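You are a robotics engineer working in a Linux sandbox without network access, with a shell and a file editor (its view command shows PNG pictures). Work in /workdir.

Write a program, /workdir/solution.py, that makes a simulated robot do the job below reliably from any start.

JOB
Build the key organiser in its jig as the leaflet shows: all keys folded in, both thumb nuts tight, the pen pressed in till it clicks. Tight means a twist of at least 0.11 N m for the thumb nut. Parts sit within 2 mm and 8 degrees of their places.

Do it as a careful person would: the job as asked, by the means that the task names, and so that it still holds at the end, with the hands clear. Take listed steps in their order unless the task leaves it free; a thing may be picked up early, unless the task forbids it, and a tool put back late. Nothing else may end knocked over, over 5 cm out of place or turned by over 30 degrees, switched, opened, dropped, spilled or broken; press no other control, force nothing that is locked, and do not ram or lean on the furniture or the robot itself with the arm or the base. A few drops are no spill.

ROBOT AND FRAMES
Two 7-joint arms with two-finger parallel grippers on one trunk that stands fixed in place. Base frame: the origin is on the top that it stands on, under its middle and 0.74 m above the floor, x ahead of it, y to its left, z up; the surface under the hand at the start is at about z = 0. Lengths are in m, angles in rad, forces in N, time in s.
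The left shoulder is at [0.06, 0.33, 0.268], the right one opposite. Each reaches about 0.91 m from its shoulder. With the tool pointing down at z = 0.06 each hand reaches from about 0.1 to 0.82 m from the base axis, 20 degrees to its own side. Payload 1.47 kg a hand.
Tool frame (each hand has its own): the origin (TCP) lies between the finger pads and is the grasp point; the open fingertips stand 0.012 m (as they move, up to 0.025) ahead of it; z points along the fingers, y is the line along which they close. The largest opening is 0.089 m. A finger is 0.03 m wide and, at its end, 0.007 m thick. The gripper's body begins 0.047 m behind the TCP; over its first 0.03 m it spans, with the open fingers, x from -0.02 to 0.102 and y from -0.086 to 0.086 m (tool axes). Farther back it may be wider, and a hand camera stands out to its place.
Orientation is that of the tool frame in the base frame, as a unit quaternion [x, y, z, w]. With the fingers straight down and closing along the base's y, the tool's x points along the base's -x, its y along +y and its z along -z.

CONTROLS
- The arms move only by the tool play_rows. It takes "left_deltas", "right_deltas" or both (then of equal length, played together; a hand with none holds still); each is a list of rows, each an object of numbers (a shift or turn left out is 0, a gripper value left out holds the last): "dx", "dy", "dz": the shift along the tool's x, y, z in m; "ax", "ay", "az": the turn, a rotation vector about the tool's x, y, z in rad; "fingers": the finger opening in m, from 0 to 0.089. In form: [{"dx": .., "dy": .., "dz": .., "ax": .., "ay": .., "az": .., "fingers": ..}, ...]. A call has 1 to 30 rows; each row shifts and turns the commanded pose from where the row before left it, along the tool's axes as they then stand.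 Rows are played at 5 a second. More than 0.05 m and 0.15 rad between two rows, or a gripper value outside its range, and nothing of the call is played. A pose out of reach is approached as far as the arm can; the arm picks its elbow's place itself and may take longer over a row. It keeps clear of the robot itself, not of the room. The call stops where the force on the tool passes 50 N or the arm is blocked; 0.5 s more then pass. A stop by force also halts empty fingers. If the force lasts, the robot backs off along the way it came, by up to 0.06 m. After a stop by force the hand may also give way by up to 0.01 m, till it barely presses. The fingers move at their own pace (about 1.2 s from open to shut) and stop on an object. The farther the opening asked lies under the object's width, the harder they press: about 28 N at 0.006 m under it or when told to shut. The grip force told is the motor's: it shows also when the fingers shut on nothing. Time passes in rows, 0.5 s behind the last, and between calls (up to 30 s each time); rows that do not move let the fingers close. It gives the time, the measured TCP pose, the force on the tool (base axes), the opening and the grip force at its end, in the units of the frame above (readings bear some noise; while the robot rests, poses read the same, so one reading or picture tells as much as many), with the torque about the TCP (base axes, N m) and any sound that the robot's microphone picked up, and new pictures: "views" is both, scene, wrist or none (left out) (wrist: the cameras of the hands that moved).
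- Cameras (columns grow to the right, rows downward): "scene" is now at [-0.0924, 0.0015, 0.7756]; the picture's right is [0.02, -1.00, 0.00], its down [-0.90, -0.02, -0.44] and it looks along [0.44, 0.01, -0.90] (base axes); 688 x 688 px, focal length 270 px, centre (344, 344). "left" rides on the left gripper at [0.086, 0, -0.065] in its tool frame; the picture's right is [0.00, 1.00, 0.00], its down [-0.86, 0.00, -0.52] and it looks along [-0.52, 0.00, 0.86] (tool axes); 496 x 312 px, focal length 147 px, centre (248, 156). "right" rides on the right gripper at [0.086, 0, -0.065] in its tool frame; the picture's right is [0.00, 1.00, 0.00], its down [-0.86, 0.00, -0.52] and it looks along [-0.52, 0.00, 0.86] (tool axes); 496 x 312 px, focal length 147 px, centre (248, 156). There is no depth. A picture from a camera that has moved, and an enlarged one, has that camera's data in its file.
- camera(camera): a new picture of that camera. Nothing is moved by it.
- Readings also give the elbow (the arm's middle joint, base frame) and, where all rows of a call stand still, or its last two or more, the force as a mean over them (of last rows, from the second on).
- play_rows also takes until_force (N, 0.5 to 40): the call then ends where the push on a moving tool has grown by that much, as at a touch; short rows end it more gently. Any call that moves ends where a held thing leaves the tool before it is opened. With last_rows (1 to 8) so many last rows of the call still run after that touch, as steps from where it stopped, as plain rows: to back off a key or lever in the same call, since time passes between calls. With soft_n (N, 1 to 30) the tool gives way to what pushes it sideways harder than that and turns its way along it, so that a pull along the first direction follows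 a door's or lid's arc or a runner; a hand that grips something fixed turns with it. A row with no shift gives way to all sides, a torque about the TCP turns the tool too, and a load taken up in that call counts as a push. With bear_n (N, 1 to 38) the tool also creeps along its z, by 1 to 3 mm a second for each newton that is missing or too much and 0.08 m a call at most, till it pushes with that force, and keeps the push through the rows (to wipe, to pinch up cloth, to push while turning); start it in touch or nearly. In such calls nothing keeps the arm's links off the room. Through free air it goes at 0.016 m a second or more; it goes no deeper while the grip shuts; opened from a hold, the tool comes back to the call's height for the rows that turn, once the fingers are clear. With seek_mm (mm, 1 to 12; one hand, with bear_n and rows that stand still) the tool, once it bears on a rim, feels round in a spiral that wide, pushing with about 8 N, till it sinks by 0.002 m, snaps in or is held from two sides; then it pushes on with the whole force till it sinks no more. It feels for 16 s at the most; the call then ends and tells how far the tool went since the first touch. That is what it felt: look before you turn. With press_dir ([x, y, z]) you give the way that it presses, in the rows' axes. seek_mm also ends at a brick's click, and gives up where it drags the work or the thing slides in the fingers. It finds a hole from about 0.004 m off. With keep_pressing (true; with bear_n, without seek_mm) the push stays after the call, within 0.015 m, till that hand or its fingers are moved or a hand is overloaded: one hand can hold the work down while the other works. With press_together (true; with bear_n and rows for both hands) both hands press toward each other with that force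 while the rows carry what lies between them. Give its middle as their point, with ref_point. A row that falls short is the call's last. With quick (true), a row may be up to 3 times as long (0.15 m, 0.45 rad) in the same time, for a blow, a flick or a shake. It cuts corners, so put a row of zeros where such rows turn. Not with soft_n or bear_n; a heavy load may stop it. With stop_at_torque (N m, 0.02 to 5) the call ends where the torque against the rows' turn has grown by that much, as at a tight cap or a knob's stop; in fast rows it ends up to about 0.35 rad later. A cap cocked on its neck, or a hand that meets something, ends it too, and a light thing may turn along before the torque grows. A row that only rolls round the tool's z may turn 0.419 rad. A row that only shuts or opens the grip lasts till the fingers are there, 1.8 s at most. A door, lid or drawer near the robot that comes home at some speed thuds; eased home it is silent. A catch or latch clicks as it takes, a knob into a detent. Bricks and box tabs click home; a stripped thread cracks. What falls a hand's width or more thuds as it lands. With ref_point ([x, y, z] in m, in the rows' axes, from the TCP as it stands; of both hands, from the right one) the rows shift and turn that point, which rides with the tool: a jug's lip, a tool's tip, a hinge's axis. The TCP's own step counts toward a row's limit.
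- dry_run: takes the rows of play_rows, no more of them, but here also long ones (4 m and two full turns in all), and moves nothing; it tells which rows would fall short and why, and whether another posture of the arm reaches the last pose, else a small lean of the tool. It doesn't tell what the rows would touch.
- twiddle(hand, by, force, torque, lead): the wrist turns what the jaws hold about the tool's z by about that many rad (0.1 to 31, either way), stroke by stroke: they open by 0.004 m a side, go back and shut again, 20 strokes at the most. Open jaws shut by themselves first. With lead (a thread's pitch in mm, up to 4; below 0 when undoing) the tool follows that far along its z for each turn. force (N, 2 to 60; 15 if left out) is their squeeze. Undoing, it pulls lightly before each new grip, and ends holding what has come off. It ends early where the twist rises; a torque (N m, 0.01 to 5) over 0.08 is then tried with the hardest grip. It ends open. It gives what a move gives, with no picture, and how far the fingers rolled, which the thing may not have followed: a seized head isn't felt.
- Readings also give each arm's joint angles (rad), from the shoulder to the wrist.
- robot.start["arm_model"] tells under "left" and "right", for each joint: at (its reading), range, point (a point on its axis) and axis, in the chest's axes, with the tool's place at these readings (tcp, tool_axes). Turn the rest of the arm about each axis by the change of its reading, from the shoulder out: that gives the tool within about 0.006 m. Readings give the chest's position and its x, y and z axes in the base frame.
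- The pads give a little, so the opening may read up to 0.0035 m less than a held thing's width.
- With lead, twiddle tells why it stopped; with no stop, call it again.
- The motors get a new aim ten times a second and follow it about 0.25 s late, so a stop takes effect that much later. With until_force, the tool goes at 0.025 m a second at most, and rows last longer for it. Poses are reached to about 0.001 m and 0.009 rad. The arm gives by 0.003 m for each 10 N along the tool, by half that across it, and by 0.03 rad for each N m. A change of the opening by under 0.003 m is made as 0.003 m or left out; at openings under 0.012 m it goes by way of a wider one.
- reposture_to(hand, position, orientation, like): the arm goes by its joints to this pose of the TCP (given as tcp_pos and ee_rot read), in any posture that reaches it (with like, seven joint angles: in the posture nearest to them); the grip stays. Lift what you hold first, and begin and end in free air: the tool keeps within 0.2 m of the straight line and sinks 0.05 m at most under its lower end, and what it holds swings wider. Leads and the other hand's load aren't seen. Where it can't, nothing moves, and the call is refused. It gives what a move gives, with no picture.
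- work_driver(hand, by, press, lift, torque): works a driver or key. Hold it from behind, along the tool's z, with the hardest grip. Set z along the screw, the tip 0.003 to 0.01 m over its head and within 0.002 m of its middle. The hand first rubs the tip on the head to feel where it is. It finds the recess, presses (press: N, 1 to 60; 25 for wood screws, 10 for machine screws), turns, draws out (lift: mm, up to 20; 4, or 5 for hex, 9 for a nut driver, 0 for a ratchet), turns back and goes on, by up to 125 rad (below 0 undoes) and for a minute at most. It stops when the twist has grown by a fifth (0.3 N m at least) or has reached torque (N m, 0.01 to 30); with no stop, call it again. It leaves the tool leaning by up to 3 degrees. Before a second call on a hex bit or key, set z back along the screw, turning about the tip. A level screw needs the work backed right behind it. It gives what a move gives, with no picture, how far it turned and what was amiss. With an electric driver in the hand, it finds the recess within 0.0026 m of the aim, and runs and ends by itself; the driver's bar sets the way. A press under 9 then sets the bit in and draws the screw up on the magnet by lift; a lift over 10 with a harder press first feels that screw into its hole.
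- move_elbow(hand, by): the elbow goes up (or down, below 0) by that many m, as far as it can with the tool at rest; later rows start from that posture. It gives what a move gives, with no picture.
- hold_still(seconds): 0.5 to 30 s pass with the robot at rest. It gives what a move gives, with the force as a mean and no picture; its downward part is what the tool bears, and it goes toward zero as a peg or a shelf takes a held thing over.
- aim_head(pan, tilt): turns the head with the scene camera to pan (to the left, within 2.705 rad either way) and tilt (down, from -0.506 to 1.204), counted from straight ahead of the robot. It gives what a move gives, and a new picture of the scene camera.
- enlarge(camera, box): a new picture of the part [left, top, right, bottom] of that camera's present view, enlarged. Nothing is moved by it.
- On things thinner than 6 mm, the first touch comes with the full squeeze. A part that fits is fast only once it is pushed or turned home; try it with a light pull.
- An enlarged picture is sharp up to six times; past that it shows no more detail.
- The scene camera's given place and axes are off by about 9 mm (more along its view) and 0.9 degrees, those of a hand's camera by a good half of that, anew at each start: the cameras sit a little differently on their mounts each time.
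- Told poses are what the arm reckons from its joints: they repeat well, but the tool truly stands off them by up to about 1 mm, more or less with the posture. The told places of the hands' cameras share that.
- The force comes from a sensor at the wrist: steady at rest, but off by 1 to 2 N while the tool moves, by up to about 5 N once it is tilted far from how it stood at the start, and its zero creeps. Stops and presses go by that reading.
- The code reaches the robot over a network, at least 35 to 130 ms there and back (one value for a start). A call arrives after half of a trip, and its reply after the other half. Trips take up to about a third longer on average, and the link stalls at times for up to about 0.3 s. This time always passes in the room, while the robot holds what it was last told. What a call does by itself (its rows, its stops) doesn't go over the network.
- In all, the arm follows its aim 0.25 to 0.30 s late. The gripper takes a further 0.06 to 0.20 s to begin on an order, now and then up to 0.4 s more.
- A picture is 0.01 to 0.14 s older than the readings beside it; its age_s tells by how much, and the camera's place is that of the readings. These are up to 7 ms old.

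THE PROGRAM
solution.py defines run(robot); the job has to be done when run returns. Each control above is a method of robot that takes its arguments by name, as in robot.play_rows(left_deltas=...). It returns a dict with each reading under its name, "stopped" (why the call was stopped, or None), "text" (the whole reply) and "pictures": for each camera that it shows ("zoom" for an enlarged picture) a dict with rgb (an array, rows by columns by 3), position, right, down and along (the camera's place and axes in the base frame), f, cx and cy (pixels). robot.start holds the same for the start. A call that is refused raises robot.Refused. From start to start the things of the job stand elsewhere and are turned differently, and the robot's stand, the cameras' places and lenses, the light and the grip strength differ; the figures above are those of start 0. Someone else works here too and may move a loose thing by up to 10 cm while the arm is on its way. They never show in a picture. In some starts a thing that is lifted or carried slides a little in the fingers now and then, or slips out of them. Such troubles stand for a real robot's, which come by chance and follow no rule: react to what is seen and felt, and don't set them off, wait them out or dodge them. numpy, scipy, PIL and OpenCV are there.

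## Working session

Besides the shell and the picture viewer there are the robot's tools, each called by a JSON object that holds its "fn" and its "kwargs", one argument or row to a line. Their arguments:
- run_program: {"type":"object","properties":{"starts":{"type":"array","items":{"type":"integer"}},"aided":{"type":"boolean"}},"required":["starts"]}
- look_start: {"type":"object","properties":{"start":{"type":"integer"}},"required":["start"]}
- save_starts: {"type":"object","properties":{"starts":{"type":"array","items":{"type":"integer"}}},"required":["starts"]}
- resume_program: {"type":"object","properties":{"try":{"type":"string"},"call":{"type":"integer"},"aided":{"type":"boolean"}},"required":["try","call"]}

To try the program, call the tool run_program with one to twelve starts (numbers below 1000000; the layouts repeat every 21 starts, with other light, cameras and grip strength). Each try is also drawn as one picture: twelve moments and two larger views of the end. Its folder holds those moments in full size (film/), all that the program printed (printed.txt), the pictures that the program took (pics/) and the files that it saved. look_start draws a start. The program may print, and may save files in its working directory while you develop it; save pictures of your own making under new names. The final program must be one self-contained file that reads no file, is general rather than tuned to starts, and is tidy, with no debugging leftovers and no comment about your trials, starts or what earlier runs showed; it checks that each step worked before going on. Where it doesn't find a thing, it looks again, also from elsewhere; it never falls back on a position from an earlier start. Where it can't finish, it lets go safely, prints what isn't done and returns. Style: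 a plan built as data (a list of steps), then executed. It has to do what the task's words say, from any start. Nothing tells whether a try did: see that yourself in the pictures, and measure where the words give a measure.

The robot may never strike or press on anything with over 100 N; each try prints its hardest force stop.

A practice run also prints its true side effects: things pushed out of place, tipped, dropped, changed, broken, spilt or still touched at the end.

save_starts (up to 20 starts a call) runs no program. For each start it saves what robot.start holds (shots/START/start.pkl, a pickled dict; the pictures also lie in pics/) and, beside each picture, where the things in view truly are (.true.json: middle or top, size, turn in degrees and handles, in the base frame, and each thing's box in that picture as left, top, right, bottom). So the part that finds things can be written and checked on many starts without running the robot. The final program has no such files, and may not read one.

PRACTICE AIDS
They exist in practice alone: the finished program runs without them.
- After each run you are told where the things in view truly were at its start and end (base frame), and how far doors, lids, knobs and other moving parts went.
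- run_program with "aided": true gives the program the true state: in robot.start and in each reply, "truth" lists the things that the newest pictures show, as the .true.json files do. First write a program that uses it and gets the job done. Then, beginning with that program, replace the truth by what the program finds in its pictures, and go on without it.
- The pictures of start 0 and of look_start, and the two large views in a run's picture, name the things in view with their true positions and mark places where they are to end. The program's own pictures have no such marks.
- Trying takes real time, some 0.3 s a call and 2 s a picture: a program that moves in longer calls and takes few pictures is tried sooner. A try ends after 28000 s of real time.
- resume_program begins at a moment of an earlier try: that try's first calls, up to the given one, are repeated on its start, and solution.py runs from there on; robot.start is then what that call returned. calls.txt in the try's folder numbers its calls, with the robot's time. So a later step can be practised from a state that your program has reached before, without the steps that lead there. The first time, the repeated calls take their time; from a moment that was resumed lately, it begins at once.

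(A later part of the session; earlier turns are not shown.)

```bash
cd /workdir; cat src/f_arm.py src/g_motion.py
```

```text
# ---------------------------------------------------------------- the robot's arms and their cameras

GIVE = 0.43 * MM
THREAD_LEAD = 0.8


class Trouble(Exception):
    """Something did not go as planned; the step may be tried again."""


class Dropped(Exception):
    """A part has left the fingers; its frame is where that was noticed."""

    def __init__(self, thing):
        super().__init__(f"the {thing.kind.name} slipped out of the fingers")
        self.thing = thing


def quaternion(frame):
    return Rotation.from_matrix(frame[:3, :3]).as_quat().tolist()


def camera_of(picture):
    axes = np.c_[picture["right"], picture["down"], picture["along"]]
    return pose(picture["position"], Rotation.from_matrix(axes).as_matrix())


class Arm:
    """One arm: its newest readings, the pose that it was last told, and its camera."""

    def __init__(self, robot, name, arms):
        self.robot, self.name, self.arms = robot, name, arms
        start = robot.start
        chest = pose(start["chest position"], np.transpose(start["chest axes"]))
        self.chain = Chain(start["arm_model"][name], chest)
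        self.foot = pose(self.chain.shoulder * (1, 1, 0))
        self.read(start)
        self.aim = self.tool
        picture = start["pictures"][name]
        self.mount = self.told_mount = inverse(self.tool) @ camera_of(picture)
        self.lens = picture["f"], (picture["cx"], picture["cy"])
        self.size = np.array(picture["rgb"].shape[1::-1])
        self.held, self.clicked = None, False

    @property
    def other(self):
        return next(arm for arm in self.arms if arm is not self)

    def read(self, reply):
        def reading(what):
            return np.array(reply[f"{self.name}_{what}"])
        self.tool = pose(reading("tcp_pos"), Rotation.from_quat(reading("ee_rot")).as_matrix())
        self.joints, self.gap, self.force = reading("joint angles"), float(reading("finger_gap")), reading("ft_force")

    def call(self, control, **arguments):
        try:
            reply = getattr(self.robot, control)(**arguments)
        except self.robot.Refused as refusal:
            raise Trouble(f"{control} was refused: {refusal}") from None
        for arm in self.arms:
            arm.read(reply)
        if reply["stopped"] or control == "twiddle":
            self.aim = self.tool
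        self.clicked |= any(sound in str(reply.get("heard")) for sound in ("snap", "click"))
        for arm in self.arms:
            if arm.held:
                arm.held.frame = arm.tool @ arm.held.grip
                if arm.gap < 0.3 * arm.held.hold.width:
                    thing, arm.held = arm.held, None
                    raise Dropped(thing)
        return reply

    def rows(self, goals, stride=0.03, swing=0.12):
        """Rows that lead the commanded pose along straight lines through the goals."""
        rows, at = [], self.aim
        for goal in goals:
            shift, spin = goal[:3, 3] - at[:3, 3], rotvec(at[:3, :3].T @ goal[:3, :3])
            count = max(1, math.ceil(np.linalg.norm(shift) / stride), math.ceil(np.linalg.norm(spin) / swing))
            for k in range(count):
                local = (at[:3, :3] @ turn(spin, k / count)).T @ shift
                rows.append(dict(zip(("dx", "dy", "dz", "ax", "ay", "az"), (np.r_[local, spin] / count).tolist())))
            at = goal
        return rows

    def play(self, rows, **options):
        return self.call("play_rows", **{f"{self.name}_deltas": rows}, **options)

    def move(self, *goals, gap=None, stride=0.03, **options):
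        """Moves along straight lines; tells why the move was stopped, if it was."""
        rows = self.rows(goals, stride)
        if gap is not None:
            rows[0]["fingers"] = float(gap)
        self.aim = goals[-1]
        for first in range(0, len(rows), 30):
            stopped = self.play(rows[first:first + 30], **options)["stopped"]
            if stopped:
                return stopped
        return None

    def reach(self, *goals, **options):
        """Moves through free air and makes sure that the last goal is reached."""
        stopped = self.move(*goals, **options)
        if stopped or apart(self.tool, goals[-1])[0] > 4 * MM:
            raise Trouble(f"the {self.name} hand did not get to its goal: {stopped}")

    def feel(self, goal, force):
        """Moves slowly to goal or till something is touched, and tells if that happened."""
        return bool(self.move(goal, stride=3 * MM, until_force=force))

    def bear(self, force, gap=None, **options):
        """Presses straight down with this force, setting the fingers meanwhile if a gap is given."""
        rows = [{}, {}] + ([] if gap is None else [{"fingers": float(gap)}])
        self.play(rows, bear_n=force, press_dir=(-self.tool[2, :3]).tolist(), **options)
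        self.aim = shifted(self.tool, -GIVE * max(self.force[2], 0) * Z)

    def twiddle(self, by, torque):
        """Screws down what lies between the fingers, and tells if the twist rose to that torque."""
        reply = self.call("twiddle", hand=self.name, by=by, force=25, torque=torque, lead=THREAD_LEAD)
        return "rose to the torque" in str(reply["stopped"])

    def can_move(self, *goals):
        rows = self.rows(goals, stride=0.2, swing=0.6)
        return "short" not in self.robot.dry_run(**{f"{self.name}_deltas": rows})["text"]

    def grip(self, gap):
        self.play([{"fingers": float(gap)}])

    def let_go(self, gap):
        thing, self.held = self.held, None
        self.grip(gap)
        return thing

    def swing_to(self, goal, joints):
        """Moves by the joints; where something is in the way, goes back."""
        for frame, like in ((goal, joints), (self.tool, self.joints)):
            self.aim = self.tool
            stopped = self.call("reposture_to", hand=self.name, position=frame[:3, 3].tolist(),
                                orientation=quaternion(frame), like=like.tolist())["stopped"]
            if not stopped and frame is goal:
                self.aim = goal
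                return
        self.aim = self.tool
        raise Trouble(f"the {self.name} arm was stopped on its way")

    def screens(self, tool, gap):
        return [(shape, tool) for shape in (fingers(gap), linkage(gap), PALM)]

    def sight(self, tool):
        """What the camera would take in from this pose of the tool, as a view without a picture."""
        return View(np.empty((*self.size[::-1], 0)), tool @ self.mount, *self.lens, self.screens(tool, self.gap))

    def snap(self, points, zoom=None):
        """An enlarged picture of the points: a single one, or as many joined as that zoom needs."""
        self.call("hold_still", seconds=0.5)
        pixels = self.sight(self.tool).project(points)[0].clip(0, self.size)
        low, high = pixels.min(0) - 3, pixels.max(0) + 3
        units = self.size // math.gcd(*self.size.tolist())
        wanted = ((high - low) / self.size).max() if zoom is None else 1 / zoom
        tile = units * math.ceil(np.clip(wanted, 1 / 6, 1) * self.size[0] / units[0])
        counts = np.clip(np.ceil((high - low) / tile - 0.15), 1, self.size // tile).astype(int)
        corner = np.clip(np.round((low + high - counts * tile) / 2), 0, self.size - counts * tile).astype(int)
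        tiles = [[self.robot.enlarge(camera=self.name, box=np.r_[first, first + tile].tolist())["pictures"]["zoom"]
                  for first in corner + tile * [(column, row) for column in range(counts[0])]]
                 for row in range(counts[1])]
        first = tiles[0][0]
        tool = pose(self.tool[:3, 3], camera_of(first)[:3, :3] @ self.told_mount[:3, :3].T)
        view = View(np.vstack([np.hstack([picture["rgb"] for picture in row]) for row in tiles]), tool @ self.mount,
                    first["f"], (first["cx"], first["cy"]), self.screens(tool, self.gap))
        view.tool = tool
        return view

    def remount(self, change, views):
        """Corrects the camera's place on the tool, also in views that it has taken."""
        self.mount = change @ self.mount
        for view in views:
            view.camera = view.tool @ self.mount


# ---------------------------------------------------------------- choosing postures and ways

TRAVEL_FLOOR = 65 * MM
SHELF_EDGE, SHELF_HEIGHT = 0.35, 0.655
TWISTS = (0.0, 0.6, -0.6, 1.1, -1.1)
HAND_POINTS = np.vstack([oblong(44, 2 * half, x=0) @ np.eye(2, 3) + (0, 0, z)
                         for half, z in ((30, 25), (55, 15), (87, -40))] + [BULK.points / MM]) * MM


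def down_at(position, yaw):
    """The tool pointing down; at a yaw of zero its camera is on the robot's side."""
    return level(position, yaw) @ FINGERS_DOWN


def hoisted(tool, thing=None):
    """The tool raised, if need be, till the hand and what it holds are above the travel floor."""
    points = HAND_POINTS if thing is None else np.vstack([HAND_POINTS, apply(thing.grip, thing.shape.points)])
    return shifted(tool, Z * max(TRAVEL_FLOOR + 2 * MM - apply(tool, points)[:, 2].min(), 0))


def shortfall(room, wanted):
    return np.maximum(wanted - room, 0) / wanted


class Mover:
    """Plans and makes the arms' long moves, clear of the leaflet, the shelves, the room's sides and each other."""

    def __init__(self, arms):
        self.arms = arms
        self.standing, self.failures, self.newest = [], [], []
        self.sides = [-0.45, 0.45]

    def rooms(self, arm, joints, beside=False):
        """For each posture, the room above the travel floor, to what stands tall, to the robot and to the sides.

        Of the other arm only the foot counts, unless this one is to work beside it."""
        tools, balls, radii = arm.chain.tool(joints), arm.chain.balls(joints), arm.chain.radii
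        points = HAND_POINTS
        if arm.held:
            points = np.vstack([points, apply(arm.held.grip, arm.held.shape.points[::3])])
        points = points @ tools[..., :3, :3].swapaxes(-1, -2) + tools[..., None, :3, 3]
        tall = (np.maximum(SHELF_EDGE - balls[..., 0], SHELF_HEIGHT - balls[..., 2]) - radii).min(-1)
        for thing in self.standing:
            back = inverse(thing.frame)
            tall = np.minimum(tall, thing.shape.distance(apply(back, points)).min(-1))
            tall = np.minimum(tall, (thing.shape.distance(apply(back, balls)) - radii)[..., ARM].min(-1))
        others = arm.other.chain.balls(arm.other.joints)
        fixed = arm.chain.room(balls, others, slice(None)) - 15 * MM if beside else arm.chain.room(balls, others, COLUMN)
        wide = np.minimum(balls[..., 1] - self.sides[0], self.sides[1] - balls[..., 1]) - radii
        wide[..., SHOULDER] += 35 * MM
        return np.stack([points[..., 2].min(-1) - TRAVEL_FLOOR, tall - 20 * MM,
                         np.minimum(arm.chain.own_room(balls), fixed), wide[..., MOVING].min(-1)], -1)

    def postures(self, arm, goals):
        """For chains of goals (n by steps by 4 by 4), the best postures along each, and their costs."""
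        count, steps = goals.shape[:2]
        chain = arm.chain
        goals = np.tile(goals, (len(TWISTS), 1, 1, 1))
        joints = np.vstack([chain.seeds(goals[:count, 0], twist) for twist in TWISTS])
        cost, found = 0.4 * np.abs(joints[:, 2]), []
        for step in range(steps):
            joints, reached = chain.solve(goals[:, step], joints, 8 if step else 14)
            _, tall, own, wide = self.rooms(arm, joints).T
            strain = (shortfall(chain.margins(joints), np.array([0.3, 0.3, 0.3, 0.15, 0.3, 0.3, 0.7])) ** 2).sum(1)
            strain += shortfall(joints[:, 5], 0.3) + 2 * shortfall(own, 40 * MM) ** 2 + 30 * np.maximum(-wide, 0)
            cost += 400 * np.maximum(-wide - 15 * MM, 0)
            cost += strain / steps + np.where(reached & (own > 0) & (tall > -16 * MM) & (wide > -50 * MM), 0, np.inf)
            if found:
                cost[np.abs(joints - found[-1]).max(1) > 1.2] = np.inf
            found.append(joints)
        cost = (cost + 0.03 * np.abs(found[0] - arm.joints).max(1)).reshape(-1, count)
        best = cost.argmin(0) * count + np.arange(count)
        return np.stack(found, 1)[best], cost.min(0)

    def can_reach(self, arm, goal):
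        """Whether the arm gets to a goal nearby without swinging its elbow."""
        joints, reached = arm.chain.solve(goal[None], arm.joints[None], margin=0.015)
        return reached[0] and (self.rooms(arm, joints)[0, 1:] > np.array([-22, -6, -55]) * MM).all()

    def way(self, arm, end):
        """Postures to pass on the way to end, the last being end itself."""
        chain, begin = arm.chain, arm.joints
        floor = np.minimum(self.rooms(arm, np.array([begin, end]), beside=True).min(0), 0) - 4 * MM
        middles = np.array([begin + share * (end - begin) for share in (0.5, 0.15, 0.85)])
        detours = sorted(itertools.product((0, -0.07, -0.14, 0.07), (0, 0.05, 0.11, 0.2, -0.06, -0.13)), key=np.linalg.norm)
        ways = [[end]]
        for ahead, up in detours[1:]:
            vias, reached = chain.solve(np.array([shifted(tool, (ahead, 0, up)) for tool in chain.tool(middles)]), middles)
            ways += [[via, end] for via in vias[reached]] + [[vias[1], vias[2], end]] * int(reached[1:].all())
        strays = np.random.default_rng(0).normal(size=(120, 7)) * np.linspace(0.1, 0.7, 120)[:, None]
        vias = np.resize(middles, strays.shape) + strays
        ways += [[via, end] for via in vias[chain.margins(vias).min(1) > 0.1]]
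        for leeway in (0, 12 * MM):
            for stops in ways:
                samples = np.vstack([np.linspace(a, b, 16) for a, b in zip([begin] + stops, stops)])
                if (self.rooms(arm, samples, beside=True) >= floor - leeway).all():
                    return stops
        raise Trouble(f"no clear way for the {arm.name} arm")

    def make_way(self, arm, postures):
        """Parks the other arm where it leaves room for these postures of this one, and if it can for the way there."""
        other, swept = arm.other, arm.chain.balls(np.vstack([np.linspace(arm.joints, postures[0], 16), postures]))
        present = arm.chain.room(swept, other.chain.balls(other.joints))
        if present.min() > 45 * MM:
            return
        shoulder = other.chain.shoulder
        bearings = np.sign(shoulder[1]) * np.array([-15, 0, 20, 45, 70]) * DEG
        spots = np.array([[down_at((shoulder[0] + reach * math.cos(bearing), shoulder[1] + reach * math.sin(bearing), z),
                                   bearing + yaw)]
                          for bearing in bearings for reach, z in ((0.3, 0.3), (0.22, 0.33), (0.4, 0.25))
                          for yaw in (math.pi, 2, -2)])
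        joints, costs = self.postures(other, spots)
        rooms = np.array([arm.chain.room(swept, balls) for balls in other.chain.balls(joints[:, 0])])
        costs += 5 * shortfall(rooms.min(1), 0.12) + 5 * shortfall(rooms[:, 15:].min(1), 40 * MM)
        costs[(rooms[:, 15:].min(1) < 5 * MM) | (rooms.min(1) < present.min() + 5 * MM)] = np.inf
        for best in np.argsort(costs)[:min(6, np.isfinite(costs).sum())]:
            try:
                return self.follow(other, self.way(other, joints[best, 0]), spots[best, 0])
            except Trouble:
                continue
        if present[15:].min() < 5 * MM:
            raise Trouble(f"the {other.name} arm cannot make way")

    def follow(self, arm, stops, goal):
        for joints in stops[:-1]:
            arm.swing_to(arm.chain.tool(joints), joints)
        arm.swing_to(goal, stops[-1])

    def rise(self, arm):
        """Takes the hand straight up to the travel floor, and away from an arm's foot if that is near."""
        goal = hoisted(arm.aim, arm.held)
        if goal[2, 3] > arm.aim[2, 3] + 4 * MM:
            arm.move(goal)
        for each in self.arms:
            away = (goal[:3, 3] - each.foot[:3, 3]) * (1, 1, 0)
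            if np.linalg.norm(away) < 0.15:
                arm.move(shifted(goal, 0.18 * unit(away) - away))

    def step_aside(self, arm):
        """Moves the hand a little, diagonally to its own axes, to the side where it has room."""
        goals = np.array([hoisted(arm.aim @ slid(x * MM, y * MM)) for x, y in ((-25, 27), (-25, -27), (18, 30), (18, -30))])
        joints, reached = arm.chain.solve(goals, np.tile(arm.joints, (len(goals), 1)))
        rooms = self.rooms(arm, joints, beside=True)[:, 1:].min(1)
        arm.move(goals[np.argmax(np.minimum(rooms, 10 * MM) + reached)])

    def travel(self, arm, goal, postures, beside=False):
        """Takes the tool to goal in the first of the postures; the others are those that it will need there."""
        self.rise(arm)
        self.rise(arm.other)
        if not beside:
            self.make_way(arm, postures)
        self.follow(arm, self.way(arm, postures[0]), goal)

    def go_to_best(self, options, costs=0.0, arms=None):
        """Travels to the first goal of the cheapest chain of goals that an arm can follow: the arm and its index."""
        options, arms = np.array(options), arms or self.arms
        joints, strains = zip(*(self.postures(arm, options) for arm in arms))
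        costs, trouble = np.array(strains) + costs, Trouble("the place is out of reach")
        for _ in range(10):
            shunned = np.zeros_like(costs)
            for failed, goal in self.failures:
                if failed in arms:
                    unlike = np.abs((options[:, -1] - goal) * (1, 1, 1, 10)).max((1, 2))
                    shunned[arms.index(failed)] += 3 * shortfall(unlike, 0.6) ** 2
            which, index = np.unravel_index(np.argmin(costs + shunned), costs.shape)
            if costs[which, index] == np.inf:
                break
            arm, costs[which, index] = arms[which], np.inf
            self.newest = [(arm, options[index, -1])]
            try:
                self.travel(arm, options[index, 0], joints[which][index])
                if options.shape[1] == 1 or arm.can_move(*options[index, 1:]):
                    return arm, index
            except Trouble as newest:
                trouble = newest
            costs[which] += 0.7
            self.shun_newest()
        raise trouble

    def shun_newest(self):
        """Notes that the goal last chosen led to trouble, so that others are preferred to it and its like."""
        self.failures, self.newest = self.failures[-11:] + self.newest, []
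```

```bash
cd /workdir; cat src/i_holds.py src/e_chain.py
```

```text
# ---------------------------------------------------------------- ways to hold the parts

FIT, PASS, LAY = "goes to its place", "is passed to the other hand", "is laid down elsewhere"
Hold = namedtuple("Hold", "tool width opening face cost use")
Option = namedtuple("Option", "cost use hold tool on_floor")
MOST_LEAN, LAYING_LEANS = 52 * DEG, (38, 25, 12, 0)
LEAST_BITE, SPARE = 1.3 * MM, 13 * MM
ACROSS, ALONG, ROUND = attitudes([0, 180]), attitudes([90, 270]), attitudes(range(0, 360, 30))
OVERTURNED = attitudes([0, 180], (180, 0))
LEANS, ANY_LEAN = (0, 15, -15, 26, -26, 36, -36), range(-180, 180, 10)
SLIDES = (0, 4, -4, 7, -7, 9, -9, 11, -11, 13, -13)


@lru_cache(maxsize=None)
def hand(width, opening):
    """The room that the hand takes while its fingers close from opening to width."""
    shape = Shape()
    for side in (1, -1):
        for half, inner, outer, end, radius in ((16, 0.5, 6.9, 0, 3.6), (8, 6.9, 13.9, -6.4, 7.9)):
            outline = [*oblong(2 * half, 90, radius, y=end - 45, steps=3)[:8], (half, end - 45), (-half, end - 45)]
            shape.solid([(x, side * (gap / MM / 2 + y), fingertip(gap) / MM + z)
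                         for gap in (width, opening) for y in (inner, outer) for x, z in outline])
    return shape.join(linkage(opening), np.eye(4)).join(BULK, np.eye(4))


def bite(hold):
    """How far within the pads' edges the held face reaches."""
    x, _, z = apply(inverse(hold.tool), hold.face).T
    run = np.array([x[-2] - x[0], z[-2] - z[0]])
    slant = np.abs(unit(run)).sum() if np.linalg.norm(run) > 3 * MM else 1
    return slant * np.minimum(15 * MM - np.abs(x), fingertip(hold.width) - 1.5 * MM - z).max()


def holds(width, at, patch, ways, depth, leans=LEANS, slides=SLIDES, cost=0.0, floor=None, use=PASS):
    """Holds on two faces that lie width apart, all in mm and degrees.

    The faces' patch is so long and high round the point at. Each way turns the tool about that point, a lean turns
    it about the line of closing, a slide shifts it sideways, and the fingertips pass the point by depth at most.
    Holds with a floor, a height that the fingers end above, are those in which the thing can go to its place."""
    tip, result = fingertip(width * MM), []
    face = np.array([(u, 0, v) for u in np.linspace(-0.5, 0.5, 41) for v in (-0.5, 0.5)]) * np.insert(patch, 1, 0) * MM
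    ends = np.array([(x, 0, z) for x, z in oblong(32, 20, 3.6, y=tip / MM - 10)]) * MM
    for way, lean, slide in itertools.product(ways, leans, slides):
        frame = pose(np.array(at) * MM, way)
        tool = frame @ FINGERS_DOWN @ spun(Y, lean * DEG) @ slid(slide * MM, 0, depth * MM - tip)
        price = cost + abs(slide) / 25
        if floor is not None:
            tool = shifted(tool, Z * max(floor * MM - apply(tool, ends)[:, 2].min(), 0))
            price += abs(lean) / 35
        result.append(Hold(tool, width * MM, width * MM + SPARE, apply(frame, face), price, use if floor is None else FIT))
    return [hold for hold in result if bite(hold) > LEAST_BITE]


def plate_holds(height, depth, ways=ACROSS, **options):
    return [hold for x in (0, 14, -14, 28, -28, 42, -42)
            for hold in holds(26, (x, 0, height), (12, 2), ways, depth, slides=(0, 10, -10), cost=abs(x) / 60, **options)]


def flat_holds(thickness):
    """Holds on the two faces of a scale that stands on its edge."""
    return holds(thickness, (0, 0, thickness / 2), (12, 20), attitudes([0, 180], (90, 0), (-90, 0)), 3, cost=1)


def rough_holds(thing):
    """Holds on a thing's outermost points wherever two of them face each other: good enough to lay it elsewhere."""
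    result = []
    for yaw, lean in itertools.product(range(0, 360, 15), (0, 22, -22, 40, -40)):
        frame = inverse(thing.frame) @ down_at(thing.centre, yaw * DEG) @ spun(Y, lean * DEG)
        points = apply(inverse(frame), thing.shape.edges[:, :3])
        for x in np.arange(points[:, 0].min() - 11 * MM, points[:, 0].max() + 12 * MM, 4 * MM):
            between = points[np.abs(points[:, 0] - x) < 16 * MM]
            low, high = between[:, 1].min(), between[:, 1].max()
            one, other = (between[np.abs(between[:, 1] - side) < 0.6 * MM] for side in (low, high))
            width = max(round((high - low) / MM), 2) * MM
            skews = np.linalg.norm((one[:, None] - other)[..., ::2], axis=-1) / width
            depths = np.maximum(one[:, None, 2], other[:, 2])
            i, j = np.unravel_index(np.argmin(skews + depths / (8 * MM)), skews.shape)
            touch = np.array([(one[i, 0] + other[j, 0]) / 2, (low + high) / 2, depths[i, j]])
            if skews[i, j] < 0.75 and width < 70 * MM:
                tool = frame @ slid(x, touch[1], touch[2] + 5 * MM - fingertip(width))
                cost = 1 + 2 * skews[i, j] + np.linalg.norm(touch) / (50 * MM)
                result.append(Hold(tool, width, width + SPARE, apply(frame, [touch, touch]), cost, LAY))
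    return [hold for hold in result if bite(hold) > LEAST_BITE]


def key_holds(ways, **options):
    return (holds(22, (0, 0, 1.1), (6, 2.2), ways, 5.5, **options)
            + holds(7.8, (28, 0, 1.1), (12, 2.2), ways, 4, cost=1.2, **options))


KEY_HOLDS = (key_holds(ACROSS, floor=-4.4) + key_holds(OVERTURNED)
             + holds(54.8, (16.4, -1, 1.1), (1, 2.2), ALONG, 5.5, slides=SLIDES[:7], cost=1.5, floor=-4.4))
GAP_ASTRIDE, PLAY_ASTRIDE = 16 * MM, 6 * DEG
ASTRIDE_BLADE = [pose((31 * MM, 0, fingertip(GAP_ASTRIDE)), way) @ FINGERS_DOWN for way in ACROSS]
HOLDS = {
    A_POST_SCALE: (plate_holds(5, 3, floor=2) + plate_holds(1, 5, OVERTURNED) + flat_holds(6)
                   + [hold for x in (POST_AT, -POST_AT)
                      for hold in holds(5, (x, 0, 24), (2, 4), ROUND, 10, slides=(0,), cost=1.6, floor=8)
                      + holds(5, (x, 0, 22), (2, 4), ALONG, 10, ANY_LEAN, (0, 8, -8), cost=3, use=LAY)]),
    A_BRASS_KEY: KEY_HOLDS,
    A_STEEL_KEY: KEY_HOLDS,
    A_LINER: plate_holds(1, 5.5, floor=-4.5),
    A_RING: holds(18, (0, 0, 1.5), (1, 3), ROUND, 5, floor=-3.5),
    A_PEN_SCALE: plate_holds(7, 7, floor=0) + plate_holds(1, 7, OVERTURNED) + flat_holds(8),
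    A_NUT: (holds(19.6, (0, 0, 3), (1, 2), ROUND, 6, (0,), (0,), floor=-3)
            + holds(19.6, (0, 0, 2), (1, 2), ROUND, 5, ANY_LEAN, (0, 5, -5, 9, -9), use=LAY)
            + holds(12, (0, 0, 0), (6, 6), attitudes(range(0, 360, 90)) @ turn(Y, 90 * DEG) @ turn(Z, 90 * DEG), 4,
                    slides=(0,), cost=2, use=LAY)),
    A_PEN: (holds(6, (0, 0, 8.5), (10, 2), ACROSS, 4, slides=(0, 8, -8), floor=4.5)
            + holds(62, (-1.1, 0, 0), (0, 0), ALONG, 6, ANY_LEAN)),
}


def clearances(shape, tools, solids):
    """The least room between the shape, at each of these poses, and the solids or the table."""
    tools, middle = np.array(tools), np.mean(tools, axis=0)[:3, 3]
    own = shape.points @ tools[:, :3, :3].transpose(0, 2, 1) + tools[:, None, :3, 3]
    room = own[..., 2].min(1)
    for solid, frame in solids:
        points = apply(frame, solid.skin)
        points = points[np.linalg.norm(points - middle, axis=1) < 0.11]
        if len(points):
            local = ((points - tools[:, None, :3, 3]) @ tools[:, :3, :3]).astype(np.float32)
            room = np.min([room, shape.distance(local).min(1), solid.distance(apply(inverse(frame), own)).min(1)], axis=0)
    return room


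def laid(shape, tool, width):
    """The shape's pose on the table, as near upright as a hand at this pose on it can set it down, and a cost.

    That counts the tilt that is left and how far the shape is still to fall because the fingers touch first."""
    choices = []
    for lean in LAYING_LEANS:
        excess = max(math.acos(np.clip(-tool[2, 2], -1, 1)) - lean * DEG, 0)
        frame = spun(unit(np.cross(tool[:3, 2], -Z) + 1e-6 * tool[:3, 1]), excess)
        own = apply(frame, shape.points)[:, 2].min()
        fall = max(own - apply(frame @ tool, hand(width, width).points)[:, 2].min(), 0)
        choices.append((shifted(frame, Z * (fall - own)), (excess / (25 * DEG)) ** 2 / (1 + excess) + fall / (3 * MM)))
    return min(choices, key=lambda choice: choice[1])


def fouls(shape, hold):
    """Whether the fingers would strike the thing elsewhere than on the faces that they are to hold."""
    points = apply(inverse(hold.tool), shape.edges[:, :3])
    return hand(hold.width + 6 * MM, hold.width + SPARE).distance(points).min() < 0.9 * MM


def cleared(thing, candidates, solids, spare, wanted=0.0):
    """Those of the holds that keep a bite when drawn up out of the solids, so drawn up, with the room round them."""
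    result, frame = [], thing.frame
    for width in sorted({hold.width for hold in candidates}):
        group, shape = [hold for hold in candidates if hold.width == width], hand(width, width + spare)
        for _ in range(5):
            if not group:
                break
            rooms = clearances(shape, [frame @ hold.tool for hold in group], solids) - wanted
            free = [(hold._replace(opening=width + spare), room) for hold, room in zip(group, rooms)
                    if room > -0.05 * MM and not fouls(thing.shape, hold)]
            if free:
                above = clearances(shape, [shifted(frame @ hold.tool, 3 * MM * Z) for hold, _ in free], solids)
                result += [(hold, room, side_room) for (hold, room), side_room in zip(free, above)]
            group = [hold._replace(tool=shifted(hold.tool, -room * frame[2, :3]))
                     for hold, room in zip(group, rooms) if room <= -0.05 * MM]
            group = [hold for hold in group if bite(hold) > LEAST_BITE]
    return result


def hold_cost(hold):
    return hold.cost + 3 * MM / bite(hold) - 0.5


def second_holds(kind, first):
    """The holds in which the other hand can take over a thing from the first hold, the best first."""
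    aloft = Thing(kind, slid(z=1))
    giver = [(hand(first.width, first.width + SPARE), aloft.frame @ first.tool)]
    takes = [hold for hold in HOLDS[kind] if hold.use == FIT and hold.tool[:3, 2] @ first.tool[:3, 2] < 0.4]
    return sorted((hold for hold, _, _ in cleared(aloft, takes, giver, SPARE, 3.5 * MM) if bite(hold) > 2.4 * MM), key=hold_cost)


def options_for(thing, solids, thorough):
    """The holds that can be taken on a thing where it lies, the best of each direction, and what to do after each.

    Unless it is to be thorough, the search ends as soon as there are some good ones."""
    options, best = [], {}
    usable = [hold for hold in HOLDS[thing.kind] if (thing.frame @ hold.tool)[2, 2] < -math.cos(MOST_LEAN)]
    for group in ([hold for hold in usable if hold.use == FIT], [hold for hold in usable if hold.use != FIT], None):
        for spare, extra in ((SPARE, 0), (SPARE / 2, 1)):
            if thorough or sum(option.cost < (2.5 if option.use == FIT else 2) for option in options) < 4:
                for hold, room, side_room in cleared(thing, rough_holds(thing) if group is None else group, solids, spare):
                    tool = thing.frame @ hold.tool
                    cost = (hold_cost(hold) + extra + 2 * shortfall(side_room, 2.4 * MM)
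                            + (math.acos(min(-tool[2, 2], 1)) / (50 * DEG)) ** 2)
                    options.append(Option(cost, hold.use, hold, tool, room < 0.8 * MM))
    for option in sorted(options, key=lambda each: each.cost):
        best.setdefault((option.use, tuple(option.hold.tool[:3, :3].round(2).ravel() + 0)), option)
    return sorted((planned(thing, option) for option in best.values()), key=lambda each: each.cost)


def planned(thing, option):
    """Adds to an option's cost what has to follow it."""
    if option.use == FIT:
        return option
    for hold in second_holds(thing.kind, option.hold)[:1] if option.use == PASS else ():
        return option._replace(cost=option.cost + hold_cost(hold) + 2)
    return option._replace(use=LAY, cost=option.cost + 4 + laid(thing.shape, option.hold.tool, option.hold.width)[1])


def meeting_poses(first, second, side):
    """Poses in the air for a thing on which two tools lie so, with the second one toward that side of the robot."""
    across = unit(first[:3, 2] - second[:3, 2])
    facing = Rotation.align_vectors([side * Y], [across])[0].as_matrix()
    return [pose((x, 0, 0.2), turn(Z, yaw * DEG) @ turn(Y, spin * DEG) @ facing)
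            for x in (0.24, 0.32) for yaw in (0, 25, -25) for spin in range(0, 360, 30)]


# ---------------------------------------------------------------- arm kinematics

COLUMN, SHOULDER, UPPER_ARM = slice(3), slice(5), slice(6)
MOVING, ARM, WRIST_AND_HAND = slice(3, None), slice(3, 11), slice(8, None)
NEARLY_STRETCHED = 0.7


class Chain:
    """One arm's joints, with balls that stand for its links. Postures come in batches, seven angles each."""

    def __init__(self, model, chest):
        self.rest = np.array(model["at"])
        self.low, self.high = np.array(model["range"]).T
        self.low[3] = NEARLY_STRETCHED
        self.points = apply(chest, model["point"])
        self.axes = unit(np.array(model["axis"]) @ chest[:3, :3].T)
        self.skews = np.cross(np.eye(3), self.axes[:, None])
        self.tcp = chest @ pose(model["tcp"], Rotation.from_matrix(np.transpose(model["tool_axes"])).as_matrix())
        self.shoulder = self.points[1]
        elbow, wrist, flange = self.points[[3, 5, 6]]
        balls = [(0, self.shoulder * (1, 1, 0.15), 0.065), (0, self.shoulder * (1, 1, 0.55), 0.06),
                 (0, self.shoulder, 0.06), *[(0, self.shoulder + side * self.axes[1], 0.06) for side in (-0.058, 0.058)],
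                 (1, (self.shoulder + self.points[2]) / 2, 0.06), (2, elbow, 0.08),
                 (3, (elbow + wrist) / 2, 0.06), (4, wrist, 0.055),
                 (5, flange - 0.09 * self.tcp[:3, 2], 0.05), (5, flange - 0.02 * self.tcp[:3, 2], 0.045)]
        balls += [(6, apply(self.tcp, place), radius) for place, radius in (
            ((0, 0, -0.1), 0.045), ((0.08, 0, -0.07), 0.035), ((0, 0.045, -0.045), 0.03),
            ((0, -0.045, -0.045), 0.03), ((0, 0, 0), 0.028))]
        self.owners, self.centres, self.radii = (np.array(column) for column in zip(*balls))

    def links(self, joints):
        """How each link is displaced from where it stood at the start."""
        angles = (joints - self.rest)[..., None, None]
        moves = np.tile(np.eye(4), angles.shape[:-2] + (1, 1))
        moves[..., :3, :3] += np.sin(angles) * self.skews + (1 - np.cos(angles)) * (self.skews @ self.skews)
        moves[..., :3, 3] = self.points - (moves[..., :3, :3] @ self.points[..., None])[..., 0]
        for k in range(1, 7):
            moves[..., k, :, :] = moves[..., k - 1, :, :] @ moves[..., k, :, :]
        return moves

    def tool(self, joints):
        return self.links(joints)[..., 6, :, :] @ self.tcp

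    def balls(self, joints):
        moves = self.links(joints)[..., self.owners, :, :]
        return (moves[..., :3, :3] @ self.centres[..., None])[..., 0] + moves[..., :3, 3]

    def seeds(self, goals, twist):
        """Elbow-up postures near the goals, with the third joint at twist."""
        joints = np.tile((0, -0.3, twist, 2.1, 0, 1.3, 0.0), (len(goals), 1))
        have, want = self.tool(joints[0])[:3, 3] - self.shoulder, goals[:, :3, 3] - self.shoulder
        joints[:, 0] = (np.arctan2(want[:, 1], want[:, 0]) - math.atan2(have[1], have[0])) * self.axes[0, 2]
        rest = self.tool(joints)[:, :3, :3].transpose(0, 2, 1) @ goals[:, :3, :3]
        roll = np.arctan2(rest[:, 1, 0] - rest[:, 0, 1], rest[:, 0, 0] + rest[:, 1, 1])
        joints[:, 6] = roll * np.sign(self.axes[6] @ self.tcp[:3, 2])
        return joints

    def solve(self, goals, joints, rounds=14, margin=0.04):
        """Postures that reach the goals from these seeds with the third joint held, and which of them do."""
        joints = np.array(joints, float)
        for _ in range(rounds):
            moves = self.links(joints)
            tool = moves[:, 6] @ self.tcp
            axes = (moves[..., :3, :3] @ self.axes[..., None])[..., 0]
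            points = (moves[..., :3, :3] @ self.points[..., None])[..., 0] + moves[..., :3, 3]
            slopes = np.concatenate([np.cross(axes, tool[:, None, :3, 3] - points), 0.2 * axes], 2)
            slopes[:, 2] = 0
            miss = np.c_[goals[:, :3, 3] - tool[:, :3, 3],
                         0.1 * np.cross(tool[:, :3, :3], goals[:, :3, :3], axis=1).sum(2)]
            normal = slopes @ slopes.transpose(0, 2, 1) + 1e-5 * np.eye(7)
            step = np.linalg.solve(normal, slopes @ miss[..., None])[..., 0]
            joints += step / np.maximum(np.abs(step).max(1, keepdims=True) / 0.4, 1)
        joints[:, 6] = (joints[:, 6] + math.pi) % (2 * math.pi) - math.pi
        return joints, (np.linalg.norm(miss, axis=1) < 1 * MM) & (self.margins(joints).min(1) > margin)

    def margins(self, joints):
        return np.minimum(joints - self.low, self.high - joints)

    def own_room(self, balls):
        """The least room between the wrist or hand and the arm's own foot and upper arm."""
        gaps = np.linalg.norm(balls[..., UPPER_ARM, None, :] - balls[..., None, WRIST_AND_HAND, :], axis=-1)
        return (gaps - self.radii[UPPER_ARM, None] - self.radii[WRIST_AND_HAND]).min((-1, -2))

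    def room(self, balls, others, which=MOVING):
        """The least room between this arm's moving links and some of the other arm's balls."""
        gaps = np.linalg.norm(balls[..., MOVING, None, :] - others[which], axis=-1)
        return (gaps - self.radii[MOVING, None] - self.radii[which]).min((-1, -2))
```

```bash
cd /workdir; cat src/h_scene.py
```

```text
# ---------------------------------------------------------------- what stands where

FIELD = 0.17
BRASS_SET = (A_POST_SCALE, A_BRASS_KEY, A_LINER, A_RING)
STEEL_SET = (A_STEEL_KEY, A_PEN_SCALE, A_NUT, A_PEN)
BASE_IN_JIG = slid(z=13.4 * MM)
JIG_SEEN, BOARD_SEEN = 0.48, 0.5


def span(a, b):
    return np.linalg.norm(np.subtract(a[:2], b[:2]))


def box_round(shape, frame, margin):
    low, high = shape.points.min(0) - margin, shape.points.max(0) + margin
    return apply(frame, list(itertools.product(*zip(low, high))))


def lies_at(thing, seat):
    offset = offset_of(thing.frame, seat)
    tilt, yaw = tilt_of(thing.frame), abs(offset[5])
    straight = tilt < 14 * DEG if thing.kind.round else tilt < 7 * DEG and yaw < 5 * DEG
    return straight and np.linalg.norm(offset[:2]) < 2 * MM and -4.5 * MM < offset[2] < 3 * MM


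class Scene:
    """Finds the fixtures and the parts with the hands' cameras and keeps track of them."""

    def __init__(self, arms, mover, kinds):
        self.arms, self.mover = arms, mover
        self.wanted = Counter(kinds)
        self.jig = self.base = None
        self.boards, self.loose, self.built, self.ghosts = [], [], [], []
        self.homes, self.hints = {}, {}

    def solids(self, but=None):
        """Everything on the table that is known, as shapes with their frames."""
        things = [self.jig] + self.boards + self.built + [each for each in self.loose if each.merit > 1.6]
        return [(thing.shape, thing.frame) for thing in things if thing is not but] + [(FOOT, arm.foot) for arm in self.arms]

    def screens(self, but=None):
        """The parts that may hide another one."""
        held = [arm.held for arm in self.arms if arm.held]
        things = self.built + held + [each for each in self.loose if each.merit > LIKELY]
        return [(thing.shape, thing.frame) for thing in things if thing is not but]

    def unsink(self, thing):
        """Raises a thing whose fitted pose reaches a little into the table, a board or the jig."""
        slabs = [(BOARD, board.frame) for board in self.boards] + [(JIG, self.jig.frame)]
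        lifts = np.arange(0, 3.5, 0.2)[:, None, None] * MM * Z
        points = apply(thing.frame, thing.shape.skin) + lifts
        rooms = [points[..., 2]] + [shape.distance(apply(inverse(frame), points)) for shape, frame in slabs]
        for room in (np.min(rooms, axis=0), rooms[0]):
            free = np.flatnonzero(room.min(1) > -0.2 * MM)
            if len(free):
                thing.frame = shifted(thing.frame, lifts[free[0], 0])
                return

    def survey(self):
        """Finds the fixtures, measures both cameras' mounts and takes stock of the parts."""
        self.find_fixtures()
        views = []
        for arm, board in zip(self.arms, self.boards):
            views.append(self.views_of(board.centre, [arm]))
            self.calibrate(arm, board, views[-1])
        liners = [max([thing.merit for thing in spot(A_LINER, pair, board.centre, FIELD)], default=0)
                  for board, pair in zip(self.boards, views)]
        for index, (board, pair) in enumerate(zip(self.boards, views)):
            brass = index == np.argmax(liners)
            board.shape, kinds = (BRASS_BOARD, BRASS_SET) if brass else (STEEL_BOARD, STEEL_SET)
            self.homes.update(dict.fromkeys(kinds, board))
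            self.take_stock(board.centre, kinds, pair)

    def overviews(self, x, y, yaw):
        """A wide picture from high up by either hand, the left one at y and the right one opposite."""
        for arm in sorted(self.arms, key=lambda each: -abs(each.tool[1, 3])):
            side = np.sign(arm.chain.shoulder[1])
            self.mover.go_to_best([[down_at((x, side * y, 0.32), side * yaw)]], arms=[arm])
        return [arm.snap(np.array([(ahead, across, 0) for ahead in (-0.2, 3) for across in (-3, 3)]), 2)
                for arm in self.arms]

    def find_fixtures(self):
        for attempt, station in enumerate(((0.33, 0.2, 0), (0.29, 0.3, 0.3), (0.3, 0.17, -0.3))):
            views = self.overviews(*station)
            if attempt == 0:
                for arm, view in zip(self.arms, views):
                    self.calibrate_roughly(arm, view)
            leaflets = [thing for y in (-0.2, 0.15) for thing in spot_fixtures(A_LEAFLET, views, np.r_[0.55, y, 0], 0.25)]
            self.mover.standing = [thing for thing in sorted(leaflets, key=lambda each: -each.merit)[:1] if thing.merit > 0.55]
            self.boards, jigs = [], []
            for found, kind, least, most in ((self.boards, A_BOARD, 0.7, 2), (jigs, A_JIG, 0.7, 1)):
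                for thing in spot_fixtures(kind, views, np.r_[0.32, -0.05, 0], 0.5):
                    clear = all(span(thing.centre, each.centre) > 0.13 for each in self.boards + self.mover.standing)
                    if clear and thing.merit > least and len(found) < most:
                        found.append(thing)
            if jigs and len(self.boards) == 2 and self.mover.standing:
                break
        if not jigs or len(self.boards) < 2:
            raise Trouble("the jig and the two parts boards were not found")
        self.jig = jigs[0]
        self.put_jig(self.jig.frame)
        self.boards.sort(key=lambda board: -board.centre[1])
        self.mover.sides = [self.boards[1].centre[1] - 0.34, self.boards[0].centre[1] + 0.34]

    def calibrate_roughly(self, arm, overview):
        """Places the camera by how it sees the fingers."""
        shape = fingers(arm.gap)
        view = arm.snap(apply(arm.tool, shape.edges[:, :3]))
        view.screens, slack = [], np.array([7 * MM] * 3 + [0.3 * DEG] * 3)
        seen = search(shape, black, [view.tool], [view], slack)
        seen = refine(shape, seen, [view], (4, 3, 2, 1.2, 0.8, 0.6), prior=view.tool, slack=slack)
        arm.remount(inverse(seen) @ view.tool, [view, overview])
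        arm.finger_view = view, shape

    def calibrate(self, arm, board, views):
        """Places the camera so that it sees the fingers where they are and the board alike from two sides."""
        board.frame = max([board] + spot_fixtures(A_BOARD, views, board.centre, 0.08), key=lambda each: each.merit
                          + (each is not board)).frame
        close, shape = arm.finger_view
        for _ in range(2):
            sightings = [(close, shape, refine(shape, close.tool, [close], (1.5, 0.8, 0.6)), True)]
            for view in views:
                frame = search(BOARD, grey, [board.frame], [view], np.array([4 * MM] * 3 + [DEG] * 3), (3, 1.8, 1.2), 120)
                frame = refine(BOARD, frame, [view], (1.5, 0.8, 0.6))
                if support(BOARD, frame, [view]) > 0.6 and span(frame[:3, 3], board.frame[:3, 3]) < 10 * MM:
                    sightings.append((view, BOARD, frame, False))
            arm.remount(calibration(sightings), views + [close])
        frame = refine(BOARD, board.frame, views, (3, 1.5, 0.8, 0.6), slack=FLAT)
        board.frame = on_table(frame) @ spun(Z, math.pi * (frame[0, 1] < 0))

    def views_of(self, centre, arms=None):
        """Pictures of the field round centre from two sides."""
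        yaws, views = np.arange(12) * 30 * DEG, []
        goals = [[down_at(np.r_[centre[:2], 0.235] - 0.01 * turn(Z, yaw)[:, 0], yaw)] for yaw in yaws]
        costs = behind = 9.0 * (centre[0] - 0.11 * np.cos(yaws) > 0.5)
        for _ in range(2):
            arm, index = self.mover.go_to_best(goals, costs, arms)
            likeness_of_yaw = np.cos(yaws - yaws[index])
            costs = behind + 9 * (likeness_of_yaw > 0.1) + 0.5 * likeness_of_yaw
            views.append(arm.snap(np.c_[circle(FIELD) + centre[:2], np.zeros(24)], 3))
        return views

    def take_stock(self, centre, kinds, views):
        """Renews what is known of the things of these kinds in the field round centre."""
        for board in self.boards:
            if span(board.centre, centre) < FIELD:
                self.sight_board(board, views)
        kinds = [kind for kind in kinds if self.wanted[kind]]
        kept = [thing for thing in self.loose if thing.kind not in kinds or span(thing.centre, centre) > FIELD]
        built = [(thing.shape, thing.frame) for thing in self.built]
        found = [thing for kind in kinds for thing in spot(kind, views, centre, FIELD, built)]
        if self.built and span(centre, self.jig.centre) < FIELD:
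            top = max(thing.frame[2, 3] for thing in self.built[:9]) + 4 * MM
            found += [thing for kind in kinds for thing in spot(kind, views, self.jig.centre, 70 * MM, built, top)]
        found = [thing for thing in found if thing.merit > POSSIBLE and self.doubts(thing) < 3
                 and self.has_room(thing) and not self.is_print(thing, views)]
        self.loose = []
        for thing in sorted(kept + found, key=lambda each: -each.merit - 0.3 * (each in kept)):
            rivals = [each for each in self.loose + self.built
                      if thing.merit < LIKELY or each.shape is thing.shape or each.kind.paint is thing.kind.paint]
            rivals += [each for each in self.ghosts if each.kind is thing.kind and thing.merit < LIKELY]
            if (sum(each.kind is thing.kind for each in self.loose) < self.wanted[thing.kind]
                    and all(thing.overlaps(each) < 0.6 for each in rivals)):
                self.unsink(thing)
                self.loose.append(thing)

    def sight_board(self, board, views):
        """Renews the pose of a board that the views show to have been shifted."""
        known = support(BOARD, board.frame, views)
        for seen in spot_fixtures(A_BOARD, views, board.centre, 0.1)[:1] if known < BOARD_SEEN else ():
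            frame = refine(BOARD, seen.frame, views, (3, 1.5, 0.8, 0.6), slack=FLAT)
            if support(BOARD, frame, views) > max(known + 0.1, BOARD_SEEN):
                board.frame = seen.kind.nearest(on_table(frame), board.frame)

    def has_room(self, thing):
        """Whether a loose thing can lie where it seems to: not within the jig or the work, nor where its like is built."""
        lifted, points = Thing(thing.kind, shifted(thing.frame, MM * Z)), apply(thing.frame, thing.shape.skin)
        buried = any(UNDER_LINER.distance(apply(inverse(each.frame), points)).min() < 0
                     for each in self.built if each.kind is A_LINER)
        sunk = sum(lifted.overlaps(each, -MM) for each in self.built + [self.jig]) >= 0.2
        return not (buried or sunk or self.is_built(thing))

    def is_built(self, thing):
        return any(thing.overlaps(each, 6 * MM) > 0.8 for each in self.built if each.kind is thing.kind)

    def is_print(self, thing, views):
        """Whether a thing is seen against the leaflet, which bears pictures of all the parts."""
        behind = [(view.on_level(view.project(thing.centre[None])[0], MM), view.camera[:3, 3]) for view in views]
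        return any(LEAFLET.hides(apply(inverse(leaflet.frame), point), apply(inverse(leaflet.frame), eye))[0]
                   for leaflet in self.mover.standing for point, eye in behind)

    def places_to_look(self, first):
        """Some places, then the whole table in the order of its distance from the first of them."""
        ys = np.arange(self.mover.sides[0] + 0.2, self.mover.sides[1] - 0.1, 0.2)
        return first + sorted((np.array([x, y, 0]) for x in (0.2, 0.38) for y in ys), key=lambda at: span(at, first[0]))

    def find(self, kind):
        """A loose thing of this kind; where none is known well, the hands look for one."""
        home = self.homes[kind]
        first = [self.hints.pop(kind)] if kind in self.hints else []
        least = np.inf if first else LIKELY
        for place in self.places_to_look(first + [home.centre]):
            things = [thing for thing in self.loose if thing.kind is kind and thing.merit > least]
            if things:
                return max(things, key=self.appeal)
            least = POSSIBLE
            kinds = [each for each in self.homes if self.homes[each] is home] if span(place, home.centre) < 0.12 else [kind]
            try:
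                self.take_stock(place, kinds, self.views_of(place))
            except Trouble as trouble:
                print(f"could not look round {place[:2].round(2)}: {trouble}")
        self.ghosts = []
        raise Trouble(f"no {kind.name} is to be seen")

    def appeal(self, thing):
        """Of like things, one is preferred that is seen well, lies on top, is near the jig and has given no trouble."""
        return min(thing.merit, 2) + 10 * thing.centre[2] - span(thing.centre, self.jig.centre) - self.doubts(thing)

    def doubts(self, thing):
        """How often a thing of this kind was doubted at this spot."""
        return sum(span(thing.centre, each.centre) < 10 * MM for each in self.ghosts if each.kind is thing.kind)

    def lose(self, thing):
        """Notes that a thing is no longer where it was, so that it is sought round there."""
        self.loose = [each for each in self.loose if each is not thing]
        self.hints[thing.kind] = thing.centre

    def doubt(self, thing):
        """Notes that a thing may have been a mistake, so that a faint likeness there is passed over."""
        self.ghosts.append(thing)
        self.lose(thing)

    def book(self, thing, frame):
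        """Counts a part as built, at this pose."""
        thing.seat, thing.frame = inverse(self.base) @ frame, frame
        self.built.append(thing)
        self.wanted[thing.kind] -= 1

    def unbook(self, thing, seen):
        """Counts a part as loose again: as it was seen, if that is sure."""
        self.built.remove(thing)
        self.wanted[thing.kind] += 1
        if seen.merit > LIKELY and self.has_room(seen):
            self.loose.append(seen)
        else:
            self.lose(thing)

    def is_threaded(self, thing):
        """Whether a thing is a nut that sits on a post, and so may not be lifted."""
        x, y, z = apply(inverse(self.base), thing.centre) / MM if thing.kind is A_NUT else (0, 0, 0)
        return math.hypot(abs(x) - POST_AT, y) < 3 and z < POST_TOP + 7 and tilt_of(thing.frame) < 15 * DEG

    def confirm(self, arm, thing):
        """Renews a loose thing's pose from two close pictures, the second one taken from a little aside."""
        here, points = arm.aim, box_round(thing.shape, thing.frame, 7 * MM)
        views = [arm.snap(points, 5)]
        self.mover.step_aside(arm)
        views.append(arm.snap(points, 5))
        arm.move(here)
        seen = confirmed(thing, views, self.screens(thing))
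        if seen.merit < CONFIRMED or self.is_built(seen):
            self.doubt(thing)
            raise Trouble(f"the {thing.kind.name} is not where it was seen")
        thing.frame, thing.merit = seen.frame, seen.merit
        self.unsink(thing)

    def sight_jig(self, view):
        """Renews the poses of the jig, the posts and all that is built from a close picture, if it shows them."""
        before, spread = (self.jig.frame, self.base), np.array([6 * MM, 6 * MM, MM, 0, 0, 3 * DEG])
        sought = search(JIG, grey, [self.jig.frame], [view], spread, (3, 1.8, 1, 0.6))
        fits = [self.fit_jig(start, view) for start in (self.jig.frame, sought)]
        merit, *poses = fits[int(fits[1][0] > fits[0][0] + 0.02)]
        self.jig.frame, base = poses if merit > JIG_SEEN else before
        self.put_base(base)
        return merit > JIG_SEEN

    def fit_jig(self, start, view):
        """The support and the poses of the jig and of the work in it, as they fit near start."""
        self.put_jig(start)
        frame = refine(JIG, start, [view], (5, 3, 2, 1.2, 0.8, 0.6), self.screens(), on_table(start), FLAT)
        self.put_jig(frame)
        merit = support(JIG, frame, [view], self.screens())
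        if not self.built:
            return merit, frame, self.base
        kind, marks = (A_POST_SCALE, POSTS) if self.wanted[A_NUT] else (A_PEN_SCALE, SLOT)
        guide = next(each for each in self.built if each.kind is kind)
        slack = np.array([0.6 * MM, 0.6 * MM, 0.2 * MM, 0.1 * DEG, 0.1 * DEG, 0.6 * DEG])
        seen = refine(marks, guide.frame, [view], (4, 2.5, 1.5, 0.8, 0.6), self.screens(guide), slack=slack)
        return (2 * merit + support(marks, seen, [view], self.screens(guide))) / 3, frame, seen @ inverse(guide.seat)

    def is_seated(self, thing, view):
        """Whether the picture shows a built part where it belongs."""
        kind, seat, others = thing.kind, thing.frame, self.screens(thing)
        loose = np.array([0.7 * MM, 0.7 * MM, 3 * MM, 4 * DEG, 4 * DEG, 10 * DEG])
        starts = [(seat, loose * (0.7, 0.7, 0.2, 0.2, 0.2, 0.3)), (seat, loose),
                  (search(kind.shape, kind.paint, [seat], [view], loose), loose)]
        frames = [aligned(kind, refine(kind.shape, start, [view], (4, 2.5, 1.5, 0.8, 0.6), others, seat, slack), [view], others)
                  for start, slack in starts]
        merits = np.array([support(kind.shape, frame, [view], others) for frame in frames])
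        best = np.argmax(merits + (0.12, 0.05, 0))
        if kind.hallmark and kind.hallmark(frames[best], [view], others) < 0.2:
            return False
        return (merits[best] > 0.3 and likeness(kind, frames[best], [view], others) > 0.75
                and lies_at(Thing(kind, frames[best]), seat))

    def swing_of(self, key, view):
        """The angle by which the picture shows a built key to be turned about its post."""
        others, slack = self.screens(key), np.array([0.4 * MM] * 3 + [0.2 * DEG] * 2 + [2 * DEG])
        fits = [refine(KEY, key.frame @ spun(Z, angle * DEG), [view], (4, 2.5, 1.5, 0.8, 0.6), others, slack=slack)
                for angle in range(-60, 61, 3)]
        merits = [support(KEY, fit, [view], others) for fit in fits]
        if max(merits) < 0.3:
            raise Trouble(f"a {key.kind.name} cannot be made out on its post")
        return yaw_of(inverse(key.frame) @ fits[np.argmax(merits)])

    def put_jig(self, frame):
        self.jig.frame = frame
        self.put_base(frame @ BASE_IN_JIG)

    def put_base(self, frame):
        self.base = frame
        for thing in self.built:
            thing.frame = frame @ thing.seat

    def find_jig(self):
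        """Looks for a jig that is no longer where it was."""
        for place in self.places_to_look([self.jig.centre]):
            try:
                jigs = spot_fixtures(A_JIG, self.views_of(place), place, FIELD)
            except Trouble:
                continue
            if jigs and jigs[0].merit > 0.8:
                return self.put_jig(A_JIG.nearest(jigs[0].frame, self.jig.frame))
        raise Trouble("the jig is not to be seen")
```

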